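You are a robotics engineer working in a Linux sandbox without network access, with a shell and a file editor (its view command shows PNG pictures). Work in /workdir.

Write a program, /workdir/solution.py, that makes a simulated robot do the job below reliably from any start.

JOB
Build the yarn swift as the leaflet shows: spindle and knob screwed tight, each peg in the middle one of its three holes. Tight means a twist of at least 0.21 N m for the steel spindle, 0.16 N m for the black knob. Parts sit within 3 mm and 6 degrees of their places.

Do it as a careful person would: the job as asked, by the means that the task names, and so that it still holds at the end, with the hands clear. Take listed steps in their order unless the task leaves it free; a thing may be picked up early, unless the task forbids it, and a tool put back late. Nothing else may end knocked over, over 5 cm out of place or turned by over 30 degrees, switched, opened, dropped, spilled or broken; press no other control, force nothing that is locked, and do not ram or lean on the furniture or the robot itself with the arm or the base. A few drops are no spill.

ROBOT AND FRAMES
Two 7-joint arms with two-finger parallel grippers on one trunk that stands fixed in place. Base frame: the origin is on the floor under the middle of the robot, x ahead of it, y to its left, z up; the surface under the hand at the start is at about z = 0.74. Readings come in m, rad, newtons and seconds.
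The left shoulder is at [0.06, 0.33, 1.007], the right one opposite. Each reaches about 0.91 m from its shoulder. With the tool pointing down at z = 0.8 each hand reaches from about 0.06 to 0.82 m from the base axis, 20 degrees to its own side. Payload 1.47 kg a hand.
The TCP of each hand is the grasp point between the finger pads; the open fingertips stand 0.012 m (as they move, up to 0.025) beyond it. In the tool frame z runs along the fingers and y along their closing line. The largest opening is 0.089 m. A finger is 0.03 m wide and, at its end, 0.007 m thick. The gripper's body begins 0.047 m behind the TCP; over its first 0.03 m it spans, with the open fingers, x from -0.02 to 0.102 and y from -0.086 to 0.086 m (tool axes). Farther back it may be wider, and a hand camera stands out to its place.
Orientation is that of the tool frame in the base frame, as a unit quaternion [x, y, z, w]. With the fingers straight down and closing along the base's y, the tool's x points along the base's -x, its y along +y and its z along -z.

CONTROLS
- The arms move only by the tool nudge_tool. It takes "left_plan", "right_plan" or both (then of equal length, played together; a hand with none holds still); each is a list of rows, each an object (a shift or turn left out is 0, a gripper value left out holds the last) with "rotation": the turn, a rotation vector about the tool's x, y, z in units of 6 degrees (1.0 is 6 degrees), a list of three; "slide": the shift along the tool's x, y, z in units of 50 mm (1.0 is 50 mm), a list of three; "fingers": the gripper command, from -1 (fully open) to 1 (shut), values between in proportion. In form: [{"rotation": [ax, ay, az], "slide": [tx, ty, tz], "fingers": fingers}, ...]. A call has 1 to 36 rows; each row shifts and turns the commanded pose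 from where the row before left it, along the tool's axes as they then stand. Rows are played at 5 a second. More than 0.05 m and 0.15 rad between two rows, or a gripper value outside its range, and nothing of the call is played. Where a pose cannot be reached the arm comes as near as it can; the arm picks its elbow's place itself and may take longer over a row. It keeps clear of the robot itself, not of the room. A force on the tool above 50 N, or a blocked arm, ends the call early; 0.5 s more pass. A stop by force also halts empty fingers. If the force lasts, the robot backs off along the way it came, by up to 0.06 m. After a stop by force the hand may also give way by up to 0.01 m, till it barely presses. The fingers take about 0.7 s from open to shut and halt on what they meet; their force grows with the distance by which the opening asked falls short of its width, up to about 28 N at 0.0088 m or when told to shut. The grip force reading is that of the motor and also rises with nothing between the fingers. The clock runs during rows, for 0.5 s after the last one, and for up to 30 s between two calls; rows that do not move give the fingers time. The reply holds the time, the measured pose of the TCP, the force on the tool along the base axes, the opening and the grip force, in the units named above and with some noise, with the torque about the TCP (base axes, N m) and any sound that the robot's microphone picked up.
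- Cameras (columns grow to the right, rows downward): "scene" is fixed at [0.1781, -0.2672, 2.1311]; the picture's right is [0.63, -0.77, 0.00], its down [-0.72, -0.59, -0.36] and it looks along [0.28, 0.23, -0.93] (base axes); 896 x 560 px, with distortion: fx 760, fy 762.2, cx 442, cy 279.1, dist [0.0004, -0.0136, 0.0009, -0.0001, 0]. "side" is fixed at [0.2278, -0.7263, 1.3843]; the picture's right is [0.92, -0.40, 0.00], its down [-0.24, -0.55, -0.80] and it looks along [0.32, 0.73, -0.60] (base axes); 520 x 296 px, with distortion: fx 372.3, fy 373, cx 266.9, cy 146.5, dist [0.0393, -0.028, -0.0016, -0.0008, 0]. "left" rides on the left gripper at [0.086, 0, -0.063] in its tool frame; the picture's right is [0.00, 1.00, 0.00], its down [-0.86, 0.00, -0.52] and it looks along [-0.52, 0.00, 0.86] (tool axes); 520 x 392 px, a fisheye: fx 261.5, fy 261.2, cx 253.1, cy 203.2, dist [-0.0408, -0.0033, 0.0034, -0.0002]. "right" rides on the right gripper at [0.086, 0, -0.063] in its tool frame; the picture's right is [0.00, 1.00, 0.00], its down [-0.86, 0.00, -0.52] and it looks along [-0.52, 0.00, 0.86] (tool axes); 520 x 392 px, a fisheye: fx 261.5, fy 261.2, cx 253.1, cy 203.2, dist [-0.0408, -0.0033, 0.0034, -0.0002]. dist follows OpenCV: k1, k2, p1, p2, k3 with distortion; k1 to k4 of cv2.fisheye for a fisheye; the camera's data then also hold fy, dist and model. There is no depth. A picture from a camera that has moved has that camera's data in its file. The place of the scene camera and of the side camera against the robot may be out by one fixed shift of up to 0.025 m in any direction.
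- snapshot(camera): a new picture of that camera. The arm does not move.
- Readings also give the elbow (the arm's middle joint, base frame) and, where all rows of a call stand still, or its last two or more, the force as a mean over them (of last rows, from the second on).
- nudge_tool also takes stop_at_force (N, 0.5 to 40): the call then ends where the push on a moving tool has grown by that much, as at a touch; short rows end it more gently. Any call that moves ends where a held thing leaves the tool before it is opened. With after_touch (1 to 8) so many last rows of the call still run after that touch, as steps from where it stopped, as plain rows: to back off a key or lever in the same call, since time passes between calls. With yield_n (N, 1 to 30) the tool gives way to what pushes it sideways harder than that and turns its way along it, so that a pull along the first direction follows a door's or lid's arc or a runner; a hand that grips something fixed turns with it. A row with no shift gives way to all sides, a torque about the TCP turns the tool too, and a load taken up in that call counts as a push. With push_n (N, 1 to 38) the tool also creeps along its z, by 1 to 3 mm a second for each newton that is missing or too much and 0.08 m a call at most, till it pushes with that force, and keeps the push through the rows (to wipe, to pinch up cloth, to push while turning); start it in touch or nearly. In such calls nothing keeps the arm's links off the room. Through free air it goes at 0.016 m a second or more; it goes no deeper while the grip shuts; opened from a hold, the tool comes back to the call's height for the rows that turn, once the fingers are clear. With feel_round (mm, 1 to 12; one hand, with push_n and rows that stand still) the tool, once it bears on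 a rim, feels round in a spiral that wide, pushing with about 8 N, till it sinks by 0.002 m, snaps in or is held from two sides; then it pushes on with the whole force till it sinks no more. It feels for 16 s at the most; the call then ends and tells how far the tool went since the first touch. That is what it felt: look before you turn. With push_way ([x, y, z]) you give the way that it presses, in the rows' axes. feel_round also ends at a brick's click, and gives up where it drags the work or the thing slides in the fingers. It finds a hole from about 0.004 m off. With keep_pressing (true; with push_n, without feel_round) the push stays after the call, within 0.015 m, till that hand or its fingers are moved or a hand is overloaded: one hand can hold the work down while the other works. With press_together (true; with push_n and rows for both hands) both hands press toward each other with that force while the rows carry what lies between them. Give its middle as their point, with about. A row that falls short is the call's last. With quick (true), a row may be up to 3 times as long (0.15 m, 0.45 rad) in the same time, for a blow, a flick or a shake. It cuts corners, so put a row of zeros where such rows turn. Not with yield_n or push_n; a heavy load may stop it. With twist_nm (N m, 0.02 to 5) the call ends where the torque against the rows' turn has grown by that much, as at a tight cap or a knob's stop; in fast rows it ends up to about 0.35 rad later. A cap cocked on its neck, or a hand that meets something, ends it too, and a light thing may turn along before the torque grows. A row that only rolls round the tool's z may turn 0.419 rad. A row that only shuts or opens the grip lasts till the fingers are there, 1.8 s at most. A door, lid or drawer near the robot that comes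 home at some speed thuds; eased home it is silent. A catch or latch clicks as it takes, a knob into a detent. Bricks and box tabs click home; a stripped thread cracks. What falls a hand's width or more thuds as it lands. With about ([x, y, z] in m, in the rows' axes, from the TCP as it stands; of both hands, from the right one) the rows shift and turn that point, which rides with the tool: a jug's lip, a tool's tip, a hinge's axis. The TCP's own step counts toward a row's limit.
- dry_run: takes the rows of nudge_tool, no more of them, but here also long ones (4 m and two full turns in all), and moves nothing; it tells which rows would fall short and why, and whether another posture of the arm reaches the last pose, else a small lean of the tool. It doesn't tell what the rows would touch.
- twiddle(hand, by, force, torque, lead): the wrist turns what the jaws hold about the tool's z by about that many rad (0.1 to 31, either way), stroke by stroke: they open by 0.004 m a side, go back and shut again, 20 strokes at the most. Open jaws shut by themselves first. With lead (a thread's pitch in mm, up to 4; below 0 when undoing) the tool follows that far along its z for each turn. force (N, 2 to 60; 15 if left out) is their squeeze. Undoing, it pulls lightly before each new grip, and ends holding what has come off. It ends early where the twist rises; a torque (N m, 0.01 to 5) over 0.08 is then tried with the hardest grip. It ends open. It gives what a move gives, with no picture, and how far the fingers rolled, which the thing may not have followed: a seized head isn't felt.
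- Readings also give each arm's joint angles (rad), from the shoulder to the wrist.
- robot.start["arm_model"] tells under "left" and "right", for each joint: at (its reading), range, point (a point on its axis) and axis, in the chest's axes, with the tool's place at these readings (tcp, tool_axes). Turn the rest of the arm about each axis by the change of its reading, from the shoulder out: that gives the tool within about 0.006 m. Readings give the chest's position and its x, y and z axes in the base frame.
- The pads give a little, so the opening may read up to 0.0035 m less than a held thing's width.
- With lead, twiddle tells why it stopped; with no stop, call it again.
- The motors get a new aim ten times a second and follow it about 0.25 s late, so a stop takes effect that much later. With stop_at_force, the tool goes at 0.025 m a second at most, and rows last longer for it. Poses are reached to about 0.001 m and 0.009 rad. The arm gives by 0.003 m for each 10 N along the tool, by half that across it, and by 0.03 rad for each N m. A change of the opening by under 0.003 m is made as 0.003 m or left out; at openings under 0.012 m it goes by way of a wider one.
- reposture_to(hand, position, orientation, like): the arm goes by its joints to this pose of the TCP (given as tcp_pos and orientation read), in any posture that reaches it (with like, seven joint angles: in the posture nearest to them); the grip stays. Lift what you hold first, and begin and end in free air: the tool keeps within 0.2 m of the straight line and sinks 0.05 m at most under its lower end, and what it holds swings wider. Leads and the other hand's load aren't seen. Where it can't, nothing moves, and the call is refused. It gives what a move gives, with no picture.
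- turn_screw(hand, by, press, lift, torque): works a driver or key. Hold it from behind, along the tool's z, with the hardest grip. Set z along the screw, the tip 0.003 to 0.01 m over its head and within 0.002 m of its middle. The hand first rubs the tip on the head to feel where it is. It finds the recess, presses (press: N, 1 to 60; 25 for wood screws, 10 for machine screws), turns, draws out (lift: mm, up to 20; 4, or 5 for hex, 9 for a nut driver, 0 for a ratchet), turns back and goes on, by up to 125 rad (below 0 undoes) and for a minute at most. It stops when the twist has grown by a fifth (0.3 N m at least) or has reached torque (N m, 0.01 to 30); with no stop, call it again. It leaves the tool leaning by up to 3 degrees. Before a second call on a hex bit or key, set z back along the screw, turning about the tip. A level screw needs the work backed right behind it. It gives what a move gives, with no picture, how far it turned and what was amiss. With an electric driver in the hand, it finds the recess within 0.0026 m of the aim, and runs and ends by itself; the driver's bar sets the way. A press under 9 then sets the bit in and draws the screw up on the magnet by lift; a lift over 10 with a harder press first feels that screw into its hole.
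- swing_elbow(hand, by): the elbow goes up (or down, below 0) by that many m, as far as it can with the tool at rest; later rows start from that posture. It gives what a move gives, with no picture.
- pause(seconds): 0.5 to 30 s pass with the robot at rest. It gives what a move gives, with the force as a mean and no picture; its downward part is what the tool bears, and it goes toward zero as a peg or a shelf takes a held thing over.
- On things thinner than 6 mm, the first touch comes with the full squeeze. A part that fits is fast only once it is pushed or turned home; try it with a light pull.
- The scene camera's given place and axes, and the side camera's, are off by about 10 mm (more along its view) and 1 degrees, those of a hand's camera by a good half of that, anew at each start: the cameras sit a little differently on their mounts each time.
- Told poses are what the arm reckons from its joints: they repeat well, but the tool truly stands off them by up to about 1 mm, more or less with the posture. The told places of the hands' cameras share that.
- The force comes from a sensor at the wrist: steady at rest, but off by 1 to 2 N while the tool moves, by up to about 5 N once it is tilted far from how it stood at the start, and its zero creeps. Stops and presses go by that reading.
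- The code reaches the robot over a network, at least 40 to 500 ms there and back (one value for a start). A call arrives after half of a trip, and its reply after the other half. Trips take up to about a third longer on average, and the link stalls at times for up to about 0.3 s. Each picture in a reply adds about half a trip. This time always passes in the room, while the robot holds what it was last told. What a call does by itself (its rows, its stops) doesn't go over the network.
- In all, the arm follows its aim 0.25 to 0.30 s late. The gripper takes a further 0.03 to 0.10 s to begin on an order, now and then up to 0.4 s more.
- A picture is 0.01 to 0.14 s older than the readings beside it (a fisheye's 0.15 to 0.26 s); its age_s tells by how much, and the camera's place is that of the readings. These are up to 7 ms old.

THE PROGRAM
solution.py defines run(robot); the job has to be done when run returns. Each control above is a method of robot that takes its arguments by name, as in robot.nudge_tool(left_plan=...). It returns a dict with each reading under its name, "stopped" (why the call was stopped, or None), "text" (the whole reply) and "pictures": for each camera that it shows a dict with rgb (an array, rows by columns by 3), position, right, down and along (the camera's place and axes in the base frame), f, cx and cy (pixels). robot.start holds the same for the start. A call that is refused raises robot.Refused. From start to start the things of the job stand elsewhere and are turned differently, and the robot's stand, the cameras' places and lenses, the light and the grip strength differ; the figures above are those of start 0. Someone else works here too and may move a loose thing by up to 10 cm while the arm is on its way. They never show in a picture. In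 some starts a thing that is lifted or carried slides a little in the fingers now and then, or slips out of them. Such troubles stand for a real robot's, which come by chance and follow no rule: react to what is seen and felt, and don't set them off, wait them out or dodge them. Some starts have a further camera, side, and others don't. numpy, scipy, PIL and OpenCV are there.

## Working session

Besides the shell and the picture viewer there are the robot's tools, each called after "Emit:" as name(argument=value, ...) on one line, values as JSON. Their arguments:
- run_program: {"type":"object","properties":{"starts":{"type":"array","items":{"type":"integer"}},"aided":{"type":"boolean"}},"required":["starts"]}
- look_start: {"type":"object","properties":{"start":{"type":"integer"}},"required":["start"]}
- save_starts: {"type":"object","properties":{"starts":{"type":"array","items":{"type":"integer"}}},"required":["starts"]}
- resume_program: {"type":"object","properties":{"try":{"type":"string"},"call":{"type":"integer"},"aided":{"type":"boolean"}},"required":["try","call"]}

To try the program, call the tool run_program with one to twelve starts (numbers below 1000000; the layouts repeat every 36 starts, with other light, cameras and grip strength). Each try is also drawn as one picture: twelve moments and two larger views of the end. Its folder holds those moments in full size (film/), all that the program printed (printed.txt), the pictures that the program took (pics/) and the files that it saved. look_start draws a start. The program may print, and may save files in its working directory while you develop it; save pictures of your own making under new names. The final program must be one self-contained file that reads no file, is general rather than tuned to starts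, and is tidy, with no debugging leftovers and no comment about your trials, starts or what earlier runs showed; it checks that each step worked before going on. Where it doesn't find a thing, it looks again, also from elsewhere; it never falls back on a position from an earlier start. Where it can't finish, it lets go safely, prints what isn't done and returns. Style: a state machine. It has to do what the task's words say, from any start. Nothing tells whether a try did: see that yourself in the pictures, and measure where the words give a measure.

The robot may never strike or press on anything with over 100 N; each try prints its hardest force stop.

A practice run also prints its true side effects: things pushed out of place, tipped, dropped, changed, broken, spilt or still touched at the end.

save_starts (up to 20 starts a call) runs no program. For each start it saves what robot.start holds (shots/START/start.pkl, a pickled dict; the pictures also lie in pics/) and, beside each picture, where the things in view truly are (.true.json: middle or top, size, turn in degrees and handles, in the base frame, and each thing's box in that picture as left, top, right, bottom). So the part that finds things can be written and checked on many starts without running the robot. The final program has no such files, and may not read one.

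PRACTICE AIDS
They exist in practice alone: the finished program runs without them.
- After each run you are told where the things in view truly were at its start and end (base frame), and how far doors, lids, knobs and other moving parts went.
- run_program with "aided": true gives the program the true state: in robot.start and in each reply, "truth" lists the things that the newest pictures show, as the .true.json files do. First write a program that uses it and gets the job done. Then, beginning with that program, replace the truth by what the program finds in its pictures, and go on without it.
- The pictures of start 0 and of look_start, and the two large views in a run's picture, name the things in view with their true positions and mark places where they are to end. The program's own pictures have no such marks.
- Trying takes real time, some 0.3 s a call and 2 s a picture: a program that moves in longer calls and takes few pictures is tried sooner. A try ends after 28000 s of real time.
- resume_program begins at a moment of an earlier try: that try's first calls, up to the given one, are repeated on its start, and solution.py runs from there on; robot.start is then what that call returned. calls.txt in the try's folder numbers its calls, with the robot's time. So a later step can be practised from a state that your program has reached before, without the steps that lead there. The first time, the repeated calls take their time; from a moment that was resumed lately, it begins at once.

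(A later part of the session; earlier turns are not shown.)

```bash
cd /workdir && cat dev/truth.py dev/cam.py dev/mosaic.py dev/crop.py dev/showlog.py dev/ba1.py; cat solution.py | tail -80
```

```text
import json,glob,pickle,numpy as np
def truth(s):
    out=[]
    for f in glob.glob(f'/workdir/shots/{s}/pics/*.true.json'):
        for t in json.load(open(f))['things']:
            if not any(o['name']==t['name'] and o.get('centre')==t.get('centre') for o in out): out.append(t)
    return out
def start(s): return pickle.load(open(f'/workdir/shots/{s}/start.pkl','rb'))
import numpy as np, cv2
from scipy.spatial.transform import Rotation as Rot
class Cam:
    def __init__(s,p,corr=None):
        s.p=p; s.rgb=p['rgb']; R=Rot.from_matrix(np.c_[p['right'],p['down'],p['along']]).as_matrix(); t=np.array(p['position'],float)
        if corr is not None: t=t+R@corr[:3]; R=R@Rot.from_rotvec(corr[3:6]).as_matrix()
        s.R,s.t=R,t; s.f=np.array([p['f'],p.get('fy',p['f'])]); s.c=np.array([p['cx'],p['cy']]); s.k=np.array(p['dist']); s.fish=p['model']=='fisheye'
    def px(s,P):
        Q=(np.asarray(P,float)-s.t)@s.R; x,y,z=Q[...,0],Q[...,1],Q[...,2]; k=s.k
        if s.fish:
            r=np.hypot(x,y)+1e-12; th=np.arctan2(r,z); t2=th*th; d=th*(1+t2*(k[0]+t2*(k[1]+t2*(k[2]+t2*k[3]))))/r
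            return np.stack([x*d,y*d],-1)*s.f+s.c
        x=x/z;y=y/z;r2=x*x+y*y;d=1+r2*(k[0]+r2*(k[1]+r2*k[4]))
        return np.stack([x*d+2*k[2]*x*y+k[3]*(r2+2*x*x),y*d+k[2]*(r2+2*y*y)+2*k[3]*x*y],-1)*s.f+s.c
    def ray(s,uv):
        n=(np.asarray(uv,float)-s.c)/s.f; k=s.k
        rd=np.linalg.norm(n,axis=-1)+1e-12; th=rd.copy()
        for _ in range(8): t2=th*th; th=rd/(1+t2*(k[0]+t2*(k[1]+t2*(k[2]+t2*k[3]))))
        return np.concatenate([n*(np.sin(th)/rd)[...,None],np.cos(th)[...,None]],-1)@s.R.T
    def hit(s,uv,z):
        d=s.ray(uv); return s.t+d*((z-s.t[2])/d[...,2])[...,None]
import cv2, numpy as np, sys
def mosaic(ims, cols, scale=1.0):
    ims=[cv2.resize(i,None,fx=scale,fy=scale,interpolation=cv2.INTER_AREA if scale<1 else cv2.INTER_CUBIC) for i in ims]
    h=max(i.shape[0] for i in ims); w=max(i.shape[1] for i in ims)
    rows=(len(ims)+cols-1)//cols
    out=np.zeros((rows*h,cols*w,3),np.uint8)
    for k,i in enumerate(ims):
        r,c=divmod(k,cols); out[r*h:r*h+i.shape[0],c*w:c*w+i.shape[1]]=i
    return out
if __name__=='__main__':
    out,cols,scale=sys.argv[1],int(sys.argv[2]),float(sys.argv[3])
    ims=[]
    for f in sys.argv[4:]:
        i=cv2.imread(f)
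        if i is None: continue
        cv2.putText(i,f[-28:],(4,16),0,0.5,(0,255,255),1); ims.append(i)
    cv2.imwrite(out,mosaic(ims,cols,scale))
import sys,json,cv2,os; sys.path.insert(0,'/workdir/dev')
from mosaic import mosaic
name=sys.argv[1]; ims=[]
for s in map(int,sys.argv[2:]):
    for c in ['scene','side','left','right']:
        f=f'/workdir/shots/{s}/pics/000_{c}'
        if not os.path.exists(f+'.png'): continue
        im=cv2.imread(f+'.png')
        b=[t for t in json.load(open(f+'.true.json'))['things'] if t['name']==name and 'box' in t]
        import numpy as np
        if not b: ims.append(np.zeros((400,400,3),np.uint8)); continue
        b=b[0]['box']; cx,cy=(b[0]+b[2])/2,(b[1]+b[3])/2
        p=cv2.getRectSubPix(im,(80,80),(cx,cy)); p=cv2.resize(p,None,fx=5,fy=5,interpolation=cv2.INTER_CUBIC)
        cv2.putText(p,f'{s} {c}',(4,16),0,0.5,(0,255,255),1); ims.append(p)
cv2.imwrite('/workdir/tmp/m.png',mosaic(ims,4))
import sys,pickle,cv2; sys.path.insert(0,'/workdir/dev')
from mosaic import mosaic
L=pickle.load(open(sys.argv[1]+'/log.pkl','rb')); tags=sys.argv[2].split(','); cols=int(sys.argv[3]); sc=float(sys.argv[4])
ims=[]
for i,e in enumerate(L):
    if e[0] in tags or str(i) in tags or tags==['all']:
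        im=e[2]['rgb'][...,::-1].copy(); cv2.putText(im,f'{i} {e[0]}',(60,16),0,0.5,(0,255,255),1); ims.append(im)
cv2.imwrite(sys.argv[5] if len(sys.argv)>5 else '/workdir/tmp/m.png',mosaic(ims,cols,sc))
import sys,pickle; sys.path.insert(0,'/workdir/dev')
from cam import *
from scipy.optimize import least_squares
from scipy import ndimage as ni
np.set_printoptions(precision=4,suppress=True,linewidth=150)
L=pickle.load(open('/workdir/runs/004_start3/log.pkl','rb'))
def holes(rgb):
    r=rgb[...,0].astype(np.float32); cl=cv2.morphologyEx(cv2.GaussianBlur(r,(0,0),0.7),cv2.MORPH_CLOSE,cv2.getStructuringElement(cv2.MORPH_ELLIPSE,(25,25)))
    d=1-r/(cl+1); lab,n=ni.label(d>0.45); out=[]
    for i,sl in enumerate(ni.find_objects(lab)):
        m=lab==i+1; a=m.sum()
        if a<8 or a>400: continue
        ring=ni.binary_dilation(m,iterations=4)&~ni.binary_dilation(m,iterations=2); c=rgb[ring].astype(float)
        if (c[:,0]>1.4*c[:,2]).mean()<0.95: continue
        hi=np.median(r[ring]); lo=np.percentile(r[m],50); mm=ni.binary_dilation(m,iterations=2)
        w=np.clip(((hi-r[mm])/(hi-lo)-0.25)*2,0,1); ys,xs=np.nonzero(mm)
        out.append(((xs*w).sum()/w.sum(),(ys*w).sum()/w.sum(),w.sum()))
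    return np.array(out).reshape(-1,3)
M=[]
def add(c,yaw,offs,z):
    for o in offs: M.append([c[0]+o*np.cos(np.radians(yaw)),c[1]+o*np.sin(np.radians(yaw)),z])
A=[-.15,-.1125,-.075,.075,.1125,.15]
add([.423,.133],-83,A,.758);add([.423,.133],-83,[0],.749);add([.56,-.288],174,A+[0],.758);add([.607,.022],0,[0],.753);add([.621,-.109],0,[0],.766);add([.733,-.193],0,[0],.766);add([.671,-.389],0,[0],.748);add([.383,-.108],0,[0],.748);add([.676,.227],14,[.055],.766)
M=np.array(M); obs=[]
for i,e in enumerate(L):
    if e[0]=='hand' or (e[0]=='fing' and i>0): continue
    c=Cam(e[2]); H=holes(c.rgb)
    for h in H:
        d=np.linalg.norm(np.cross(M-c.t,c.ray(h[:2])),axis=1); j=d.argmin()
        if d[j]<0.016 and -c.ray(h[:2])[2]>0.6: obs.append((i,j,h))
print(len(obs),sum(L[o[0]][1]=='left' for o in obs))
def res(x):
    P=M+x[12:].reshape(-1,3); cams={i:Cam(L[i][2],x[:6] if L[i][1]=='right' else x[6:12]) for i in set(o[0] for o in obs)}
    return np.r_[np.concatenate([cams[i].px(P[j])-h[:2] for i,j,h in obs]),x[12:]*10,x[6:12]*20]
r=least_squares(res,np.zeros(12+M.size),loss='soft_l1',x_scale=0.001)
x=r.x; print(x[:3]*1000,np.degrees(x[3:6]),x[6:9]*1000,np.degrees(x[9:12])); P=M+x[12:].reshape(-1,3); print(P)
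e=res(x)[:2*len(obs)].reshape(-1,2); print('rms',e.std(0))
for i in sorted(set(o[0] for o in obs)):
    k=[n for n,o in enumerate(obs) if o[0]==i]; print(i,L[i][0],len(k),e[k].mean(0).round(2),e[k].std(0).round(2))
print(np.linalg.norm(P[:6,:2]-P[6,:2],axis=1),np.linalg.norm(P[7:13,:2]-P[13,:2],axis=1))
for j in range(len(M)):
    ds=[]
    for i,jj,h in obs:
        if jj==j:
            c=Cam(L[i][2],x[:6] if L[i][1]=='right' else x[6:12]); u=c.px(P[j]); J=np.c_[c.px(P[j]+[1e-3,0,0])-u,c.px(P[j]+[0,1e-3,0])-u]; ds.append(2*np.sqrt(h[2]/abs(np.linalg.det(J))/np.pi))
    print(j,np.round(np.median(ds),1) if ds else None,end='; ')
pickle.dump(x[:12],open('/workdir/tmp/corr004.pkl','wb'))
print([(e[3]['right_gripper_width'],e[3]['right_grip_force']) for e in L[:8]])
    def snap(s,c,tag=''):
        r=s.call('snapshot',camera=c); s.log.append((tag,c,{k:v for k,v in r.items()})); return r
    def save(s): pickle.dump(s.log,open('log.pkl','wb'))
    def things(s,name):
        return [t for t in s.truth if t['name']==name]
    def solve(s,h,p,R):
        if not hasattr(s,'arms'): s.arms={k:Arm(s.r.start if 'arm_model' in s.r.start else START,k) for k in ('left','right')}
        a=s.arms[h]; cur=np.array(s.last[h+'_joint angles']); sg=1 if h=='right' else -1
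        az=np.arctan2(p[1]+0.33*sg,p[0]-0.06)*sg; best=None
        for q7 in (-2.5,-1,1,2.5):
            q=a.ik(np.array(p,float),R,[az,0.3,0,1.6,0,1.2,q7])
            if q is not None:
                c=abs(q[2])+abs(q[4])+0.1*abs(q[6]-cur[6])
                if best is None or c<best[0]: best=(c,q)
        return None if best is None else best[1]
    def jump(s,h,p,R):
        q=s.solve(h,p,R)
        if q is None: print('NO IK',p); return False
        try: r=s.call('reposture_to',hand=h,position=list(map(float,p)),orientation=Rot.from_matrix(R).as_quat().tolist(),like=q.tolist())
        except s.r.Refused as e: print('refused',e); return False
        print('   q',r[h+'_joint angles'],q.round(2))
        return True
    def still(s,h,n=2,f=None,**k):
        return s.call('nudge_tool',**{h+'_plan':[{'slide':[0,0,0]} if f is None else {'fingers':f}]*n},**k)
    def shot(s,h,tag):
        r=s.call('pause',seconds=0.5); p=s.call('snapshot',camera=h)
        s.log.append((tag,h,dict(p['pictures'][h]),{k:v for k,v in r.items() if k not in('pictures',)},p.get('truth')))
def tipz(w): return 0.012+np.sqrt(.055**2-(.035465-(.0888-w)/2)**2)-.042039
def fcmd(w): return float(np.clip(1-2*w/0.0888,-1,1))
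def frame(z,x):
    z=np.array(z,float);z/=np.linalg.norm(z);x=np.array(x,float);x-=z*(x@z);x/=np.linalg.norm(x);return np.c_[x,np.cross(z,x),z]
def rep(x,h,tag=''):
    r=x.last; print('  >>',tag,'p',r[h+'_tcp_pos'],'F',r[h+'_contact_force'],r.get(h+'_mean force'),'M',r[h+'_moment'],'w',r[h+'_gripper_width'],'g',r[h+'_grip_force'],'stop',r['stopped'])
    ex=[l for l in r['text'].split('\n') if not l.startswith(('left_','right_','chest','time_s')) and 'joints allow' not in l]
    if ex: print('     ',ex)
def tr(x,*names):
    r=x.call('snapshot',camera='scene')
    for t in r['truth']:
        if t['name'] in names: print('  TRUTH',t['name'],t['centre'],t['yaw'],t['tilt'],{k:v for k,v in t.items() if k not in('name','centre','yaw','tilt','size','box')})
def U(deg): return np.array([np.cos(np.radians(deg)),np.sin(np.radians(deg)),0])
Z=np.array([0,0,1.])
def roll(x,h,rad,n,hold=0,**k):
    return x.call('nudge_tool',**{h+'_plan':[{'rotation':[0,0,float(rad/n/np.radians(6))]}]*n+[{'slide':[0,0,0]}]*hold},**k)
def turn(x,h,c,rad,n,hold=0,**k):
    p,R=x.pose(h); ax=R.T@(-Z)
    return x.call('nudge_tool',about=list(map(float,R.T@(c-p))),**{h+'_plan':[{'rotation':list(map(float,ax*rad/n/np.radians(6)))}]*n+[{'slide':[0,0,0]}]*hold},**k)

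def pick(x,h,p,R,w,up=0.96):
    p=np.array(p,float)
    x.go(h,np.r_[x.pose(h)[0][:2],up]); x.jump(h,np.r_[p[:2],up],R); x.go(h,p+0.03*Z,R,fingers=fcmd(w+0.018)); x.still(h); x.shot(h,'pre')
    x.go(h,p,R,step=0.004,stop_at_force=4); x.still(h,1,1.0); rep(x,h,'grip'); x.go(h,p+0.03*Z,R,step=0.01); x.shot(h,'held'); x.go(h,np.r_[p[:2],up],R,step=0.03); rep(x,h,'lifted')
def put(x,h,p,R,w,above,force=4,release=True,up=0.96):
    p=np.array(p,float)
    x.go(h,np.r_[p[:2],up],R,step=0.03); x.go(h,p+above*Z,R,step=0.02); x.still(h); x.go(h,p+above*Z,R); x.shot(h,'over'); rep(x,h,'over')
    x.go(h,p-0.004*Z,R,step=0.003,stop_at_force=force); rep(x,h,'down, left mm %.1f'%((x.pose(h)[0][2]-p[2])*1000))
    if release: x.still(h,1,fcmd(w+0.012)); x.go(h,x.pose(h)[0]+0.07*Z,R,step=0.02); x.shot(h,'after')
def run(robot):
    x=X(robot); T=0.0246; h='right'
    try:
        x.go('left',[0.42,0.3,0.98])
        for k in range(8):
            j=x.last["right_joint angles"][6]; rad=min(4.0,2.8-j) if False else 2.5
            r=x.call('nudge_tool',right_plan=[{'rotation':[0,0,rad/10/np.radians(6)]}]*10,push_n=3,twist_nm=0.12); rep(x,h,'stroke'); print(r['right_joint angles']); tr(x,'black knob','beech foot','steel spindle')
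            if r['stopped']:
                for t in (0.15,0.2,0.25):
                    x.call('nudge_tool',right_plan=[{'rotation':[0,0,0.3]}]*6,push_n=15,twist_nm=t); rep(x,h,'tight %.2f'%t); tr(x,'black knob','beech foot','steel spindle')
                break
            x.still(h,1,fcmd(0.04)); roll(x,h,-5.0 if k==0 else -rad,13); x.still(h,1,1.0); rep(x,h,'regrip')
            if k==0:
                r=x.call('nudge_tool',right_plan=[{'rotation':[0,0,rad/10/np.radians(6)]}]*10,push_n=3,twist_nm=0.12); rep(x,h,'stroke')
        x.still(h,1,fcmd(0.045)); x.go(h,x.pose(h)[0]+0.08*Z); x.shot(h,'after'); x.go(h,[0.45,-0.25,0.98])
        h='left'; R=Rdown(239); p=np.array([0.6213,0.2395,0.766+0.012+0.025])
        x.jump(h,np.r_[p[:2],0.97],R); x.go(h,p+0.08*Z,R,fingers=fcmd(0.03)); x.shot(h,'pre')
        x.go(h,p,R,step=0.005,stop_at_force=4); rep(x,h,'at'); x.still(h,1,1.0); rep(x,h,'grip'); x.shot(h,'at')
        for k in range(5):
            x.go(h,p+0.004*(k+1)*Z,R,step=0.002); rep(x,h,'pull')
        x.go(h,p+0.12*Z,R,step=0.02); x.shot(h,'held'); rep(x,h,'lifted'); tr(x,'wooden peg','peg block','walnut arm')
        x.go(h,[0.45,0.2,0.93],R); x.shot(h,'held'); x.go(h,[0.50,-0.03,0.90],Rdown(200)); x.shot(h,'held'); x.call('pause',seconds=0.5)
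    finally:
        x.save()
```

View /workdir/start0/pics/000_scene.png

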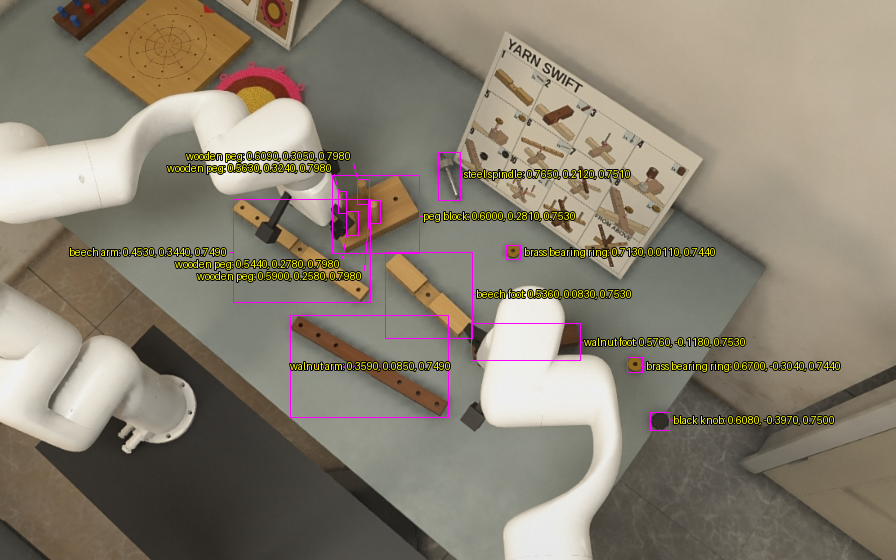

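```bash
cd /workdir && python - <<'E'
import pickle
for r in ['004_start3','005_start3','009_start3','010_start3']:
    L=pickle.load(open(f'runs/{r}/log.pkl','rb')); print(r,[(i,e[0],e[1][0]) for i,e in enumerate(L)])
E
python dev/showlog.py runs/010_start3 all 3 1.0; cat shots/3/pics/000_scene.true.json | head -c 2500; ls runs/010_start3 runs/010_start3/*/ | head -60
```

```text
004_start3 [(0, 'fing', 'r'), (1, 'fing', 'r'), (2, 'fing', 'r'), (3, 'fing', 'r'), (4, 'fing', 'r'), (5, 'fing', 'r'), (6, 'fing', 'r'), (7, 'fing', 'r'), (8, 'bf', 'r'), (9, 'bf', 'r'), (10, 'bf', 'r'), (11, 'bf', 'r'), (12, 'wf', 'r'), (13, 'wf', 'r'), (14, 'wf', 'r'), (15, 'wf', 'r'), (16, 'ba', 'r'), (17, 'ba', 'r'), (18, 'ba', 'r'), (19, 'ba', 'r'), (20, 'wa', 'r'), (21, 'wa', 'r'), (22, 'wa', 'r'), (23, 'sp', 'r'), (24, 'sp', 'r'), (25, 'sp', 'r'), (26, 'sp', 'r'), (27, 'ring', 'r'), (28, 'ring', 'r'), (29, 'ring', 'r'), (30, 'ring', 'r'), (31, 'knob', 'r'), (32, 'knob', 'r'), (33, 'spin', 'l'), (34, 'spin', 'l'), (35, 'spin', 'l'), (36, 'spin', 'l'), (37, 'peg', 'l'), (38, 'peg', 'l'), (39, 'peg', 'l'), (40, 'peg', 'l'), (41, 'peg', 'l'), (42, 'peg', 'l'), (43, 'peg', 'l'), (44, 'hand', 'l'), (45, 'hand', 'l'), (46, 'hand', 'l'), (47, 'hand', 'l')]
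005_start3 [(0, 'pre', 'r'), (1, 'at', 'r'), (2, 'held', 'r'), (3, 'over', 'r'), (4, 'over', 'r'), (5, 'in', 'r'), (6, 'after', 'r'), (7, 'pre', 'l'), (8, 'at', 'l'), (9, 'held', 'l'), (10, 'held', 'l'), (11, 'hand', 'r'), (12, 'hand', 'l'), (13, 'hand', 'r'), (14, 'hand', 'l'), (15, 'got', 'r'), (16, 'got', 'l'), (17, 'over', 'r')]
009_start3 [(0, 'pre', 'r'), (1, 'held', 'r'), (2, 'over', 'r'), (3, 'after', 'r'), (4, 'pre', 'r'), (5, 'held', 'r'), (6, 'over', 'r'), (7, 'after', 'r'), (8, 'pre', 'r'), (9, 'held', 'r'), (10, 'over', 'r'), (11, 'after', 'r'), (12, 'pre', 'l'), (13, 'held', 'l'), (14, 'over', 'l'), (15, 'after', 'l'), (16, 'pre', 'r'), (17, 'held', 'r'), (18, 'over', 'r'), (19, 'after', 'r'), (20, 'pre', 'r'), (21, 'held', 'r'), (22, 'over', 'r'), (23, 'after', 'r'), (24, 'pre', 'r'), (25, 'held', 'r'), (26, 'over', 'r'), (27, 'on', 'r')]
010_start3 [(0, 'after', 'r'), (1, 'pre', 'l'), (2, 'at', 'l'), (3, 'held', 'l'), (4, 'held', 'l'), (5, 'held', 'l')]
{"time_s": 0.0, "things": [{"name": "beech foot", "centre": [0.607, 0.022, 0.753], "size": [0.2, 0.038, 0.026], "yaw": 148.0, "tilt": 0, "foot_top_z": [0.74, 0.766], "box": [318, 285, 427, 381]}, {"name": "walnut foot", "centre": [0.621, -0.109, 0.753], "size": [0.2, 0.038, 0.026], "yaw": 14.0, "tilt": 0, "foot_top_z": [0.74, 0.766], "box": [314, 234, 436, 274]}, {"name": "beech arm", "centre": [0.423, 0.133, 0.749], "size": [0.33, 0.028, 0.018], "yaw": -83.0, "tilt": 0, "foot_top_z": [0.74, 0.758], "box": [467, 312, 487, 525]}, {"name": "walnut arm", "centre": [0.56, -0.288, 0.749], "size": [0.33, 0.028, 0.018], "yaw": 174.0, "tilt": 0, "foot_top_z": [0.74, 0.758], "box": [331, 132, 516, 189]}, {"name": "wooden spacer", "centre": [0.733, -0.193, 0.753], "size": [0.028, 0.028, 0.026], "yaw": 168.0, "tilt":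 0, "foot_top_z": [0.74, 0.766], "box": [308, 190, 327, 210]}, {"name": "brass bearing ring", "centre": [0.671, -0.389, 0.744], "size": [0.027, 0.027, 0.008], "yaw": 9.0, "tilt": 0, "foot_top_z": [0.74, 0.748], "box": [363, 95, 378, 110]}, {"name": "brass bearing ring", "centre": [0.383, -0.108, 0.744], "size": [0.027, 0.027, 0.008], "yaw": -80.0, "tilt": 0, "foot_top_z": [0.74, 0.748], "box": [508, 264, 525, 282]}, {"name": "wooden peg", "centre": [0.621, 0.239, 0.798], "size": [0.017, 0.017, 0.094], "yaw": 104.0, "tilt": 0, "foot_top_z": [0.751, 0.845], "box": [329, 463, 346, 475]}, {"name": "wooden peg", "centre": [0.633, 0.191, 0.798], "size": [0.017, 0.017, 0.094], "yaw": 104.0, "tilt": 0, "foot_top_z": [0.751, 0.845], "box": [326, 428, 344, 440]}, {"name": "wooden peg", "centre": [0.67, 0.251, 0.798], "size": [0.017, 0.017, 0.094], "yaw": 104.0, "tilt": 0, "foot_top_z": [0.751, 0.845], "box": [295, 467, 314, 479]}, {"name": "wooden peg", "centre": [0.682, 0.202, 0.798], "size": [0.017, 0.017, 0.094], "yaw": 104.0, "tilt": 0, "foot_top_z": [0.751, 0.845], "box": [292, 432, 312, 444]}, {"name": "steel spindle", "centre": [0.833, 0.262, 0.751], "size": [0.03, 0.03, 0.108], "yaw": -58.0, "tilt": 98, "foot_top_z": [0.727, 0.776], "box": [189, 433, 228, 500]}, {"name": "black knob", "centre": [0.758, 0.006, 0.75], "size": [0.03, 0.029, 0.02], "yaw": -108.0, "tilt": 0, "foot_top_z": [0.74, 0.76], "box": [274, 303, 293, 323]}, {"name": "starched round mat", "centre": [0.675, 0.57, 0.788], "size": [0.215, 0.226, 0.004], "yaw": -79.0, "tilt": 0, "foot_top_z": [0.786, 0.79]}, {"name": "drying stand", "centre": [0.675, 0.57, 0.763], "size": [0.11, 0.11, 0.046],runs/010_start3:
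calls.txt
film
film.png
log.pkl
pics
printed.txt
solution.py

runs/010_start3/film/:
00_233s.png
01_260s.png
02_291s.png
03_323s.png
04_362s.png
05_402s.png
06_454s.png
07_473s.png
08_489s.png
09_505s.png
10_540s.png
11_551s.png

runs/010_start3/pics/:
299_scene.json
299_scene.png
305_scene.json
305_scene.png
310_scene.json
310_scene.png
315_scene.json
315_scene.png
320_scene.json
320_scene.png
325_scene.json
325_scene.png
330_scene.json
330_scene.png
335_scene.json
335_scene.png
342_right.json
342_right.png
347_left.json
347_left.png
351_left.json
351_left.png
360_left.json
360_left.png
361_scene.json
361_scene.png
364_left.json
364_left.png
367_left.json
367_left.png
```

View /workdir/tmp/m.png

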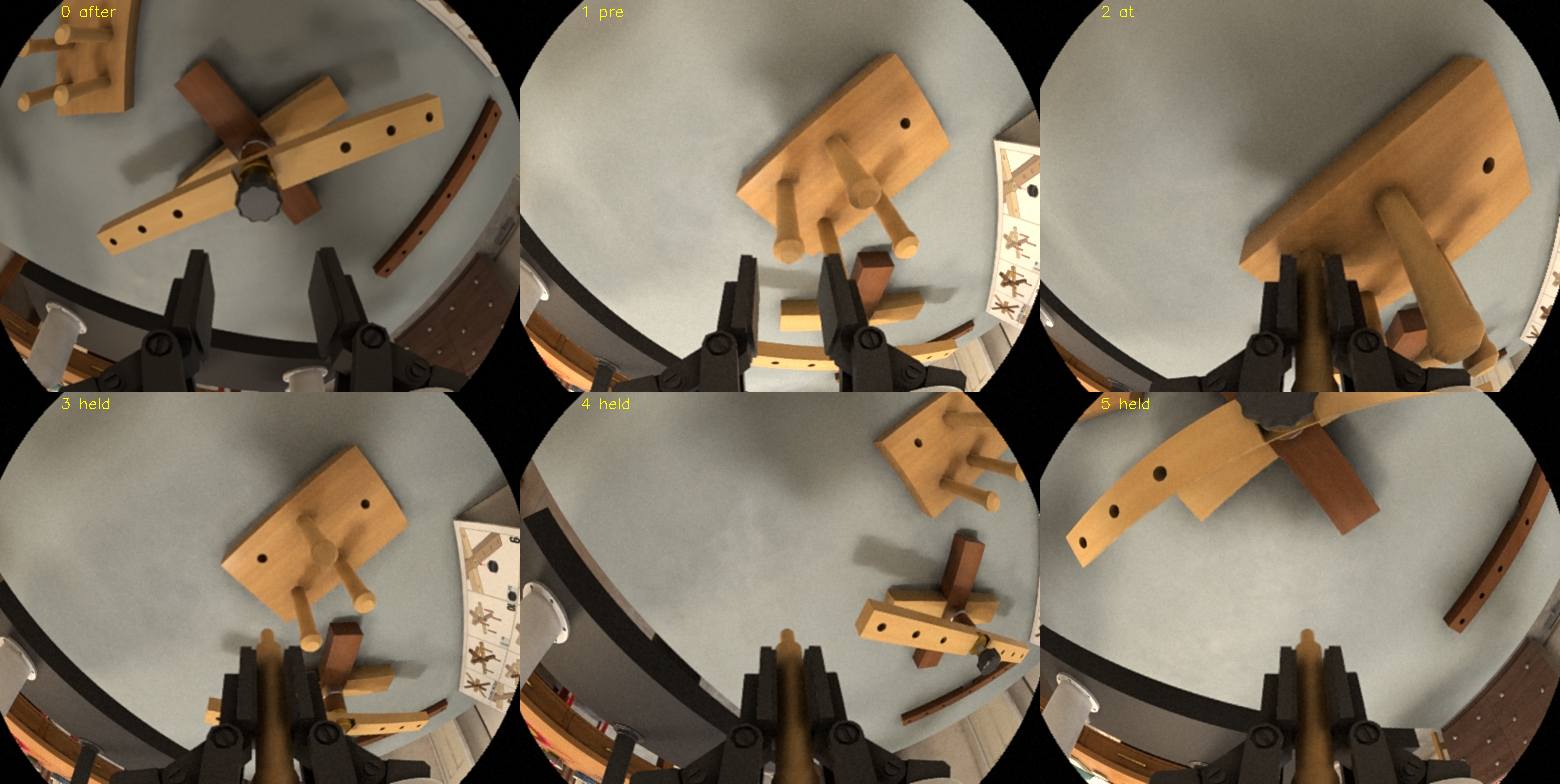

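```bash
cd /workdir && python dev/showlog.py runs/004_start3 8,10,12,16,20,23,25,27,29,31,33,35 4 0.9 tmp/m1.png; python dev/showlog.py runs/005_start3 0,2,3,6,7,8,9,11,12,15,16,17 4 0.9 tmp/m2.png;  python dev/showlog.py runs/009_start3 4,5,6,7,8,9,10,11,12,13,14,24,25,26,27,23 4 0.9 tmp/m3.png
```

```text
(no output)
```

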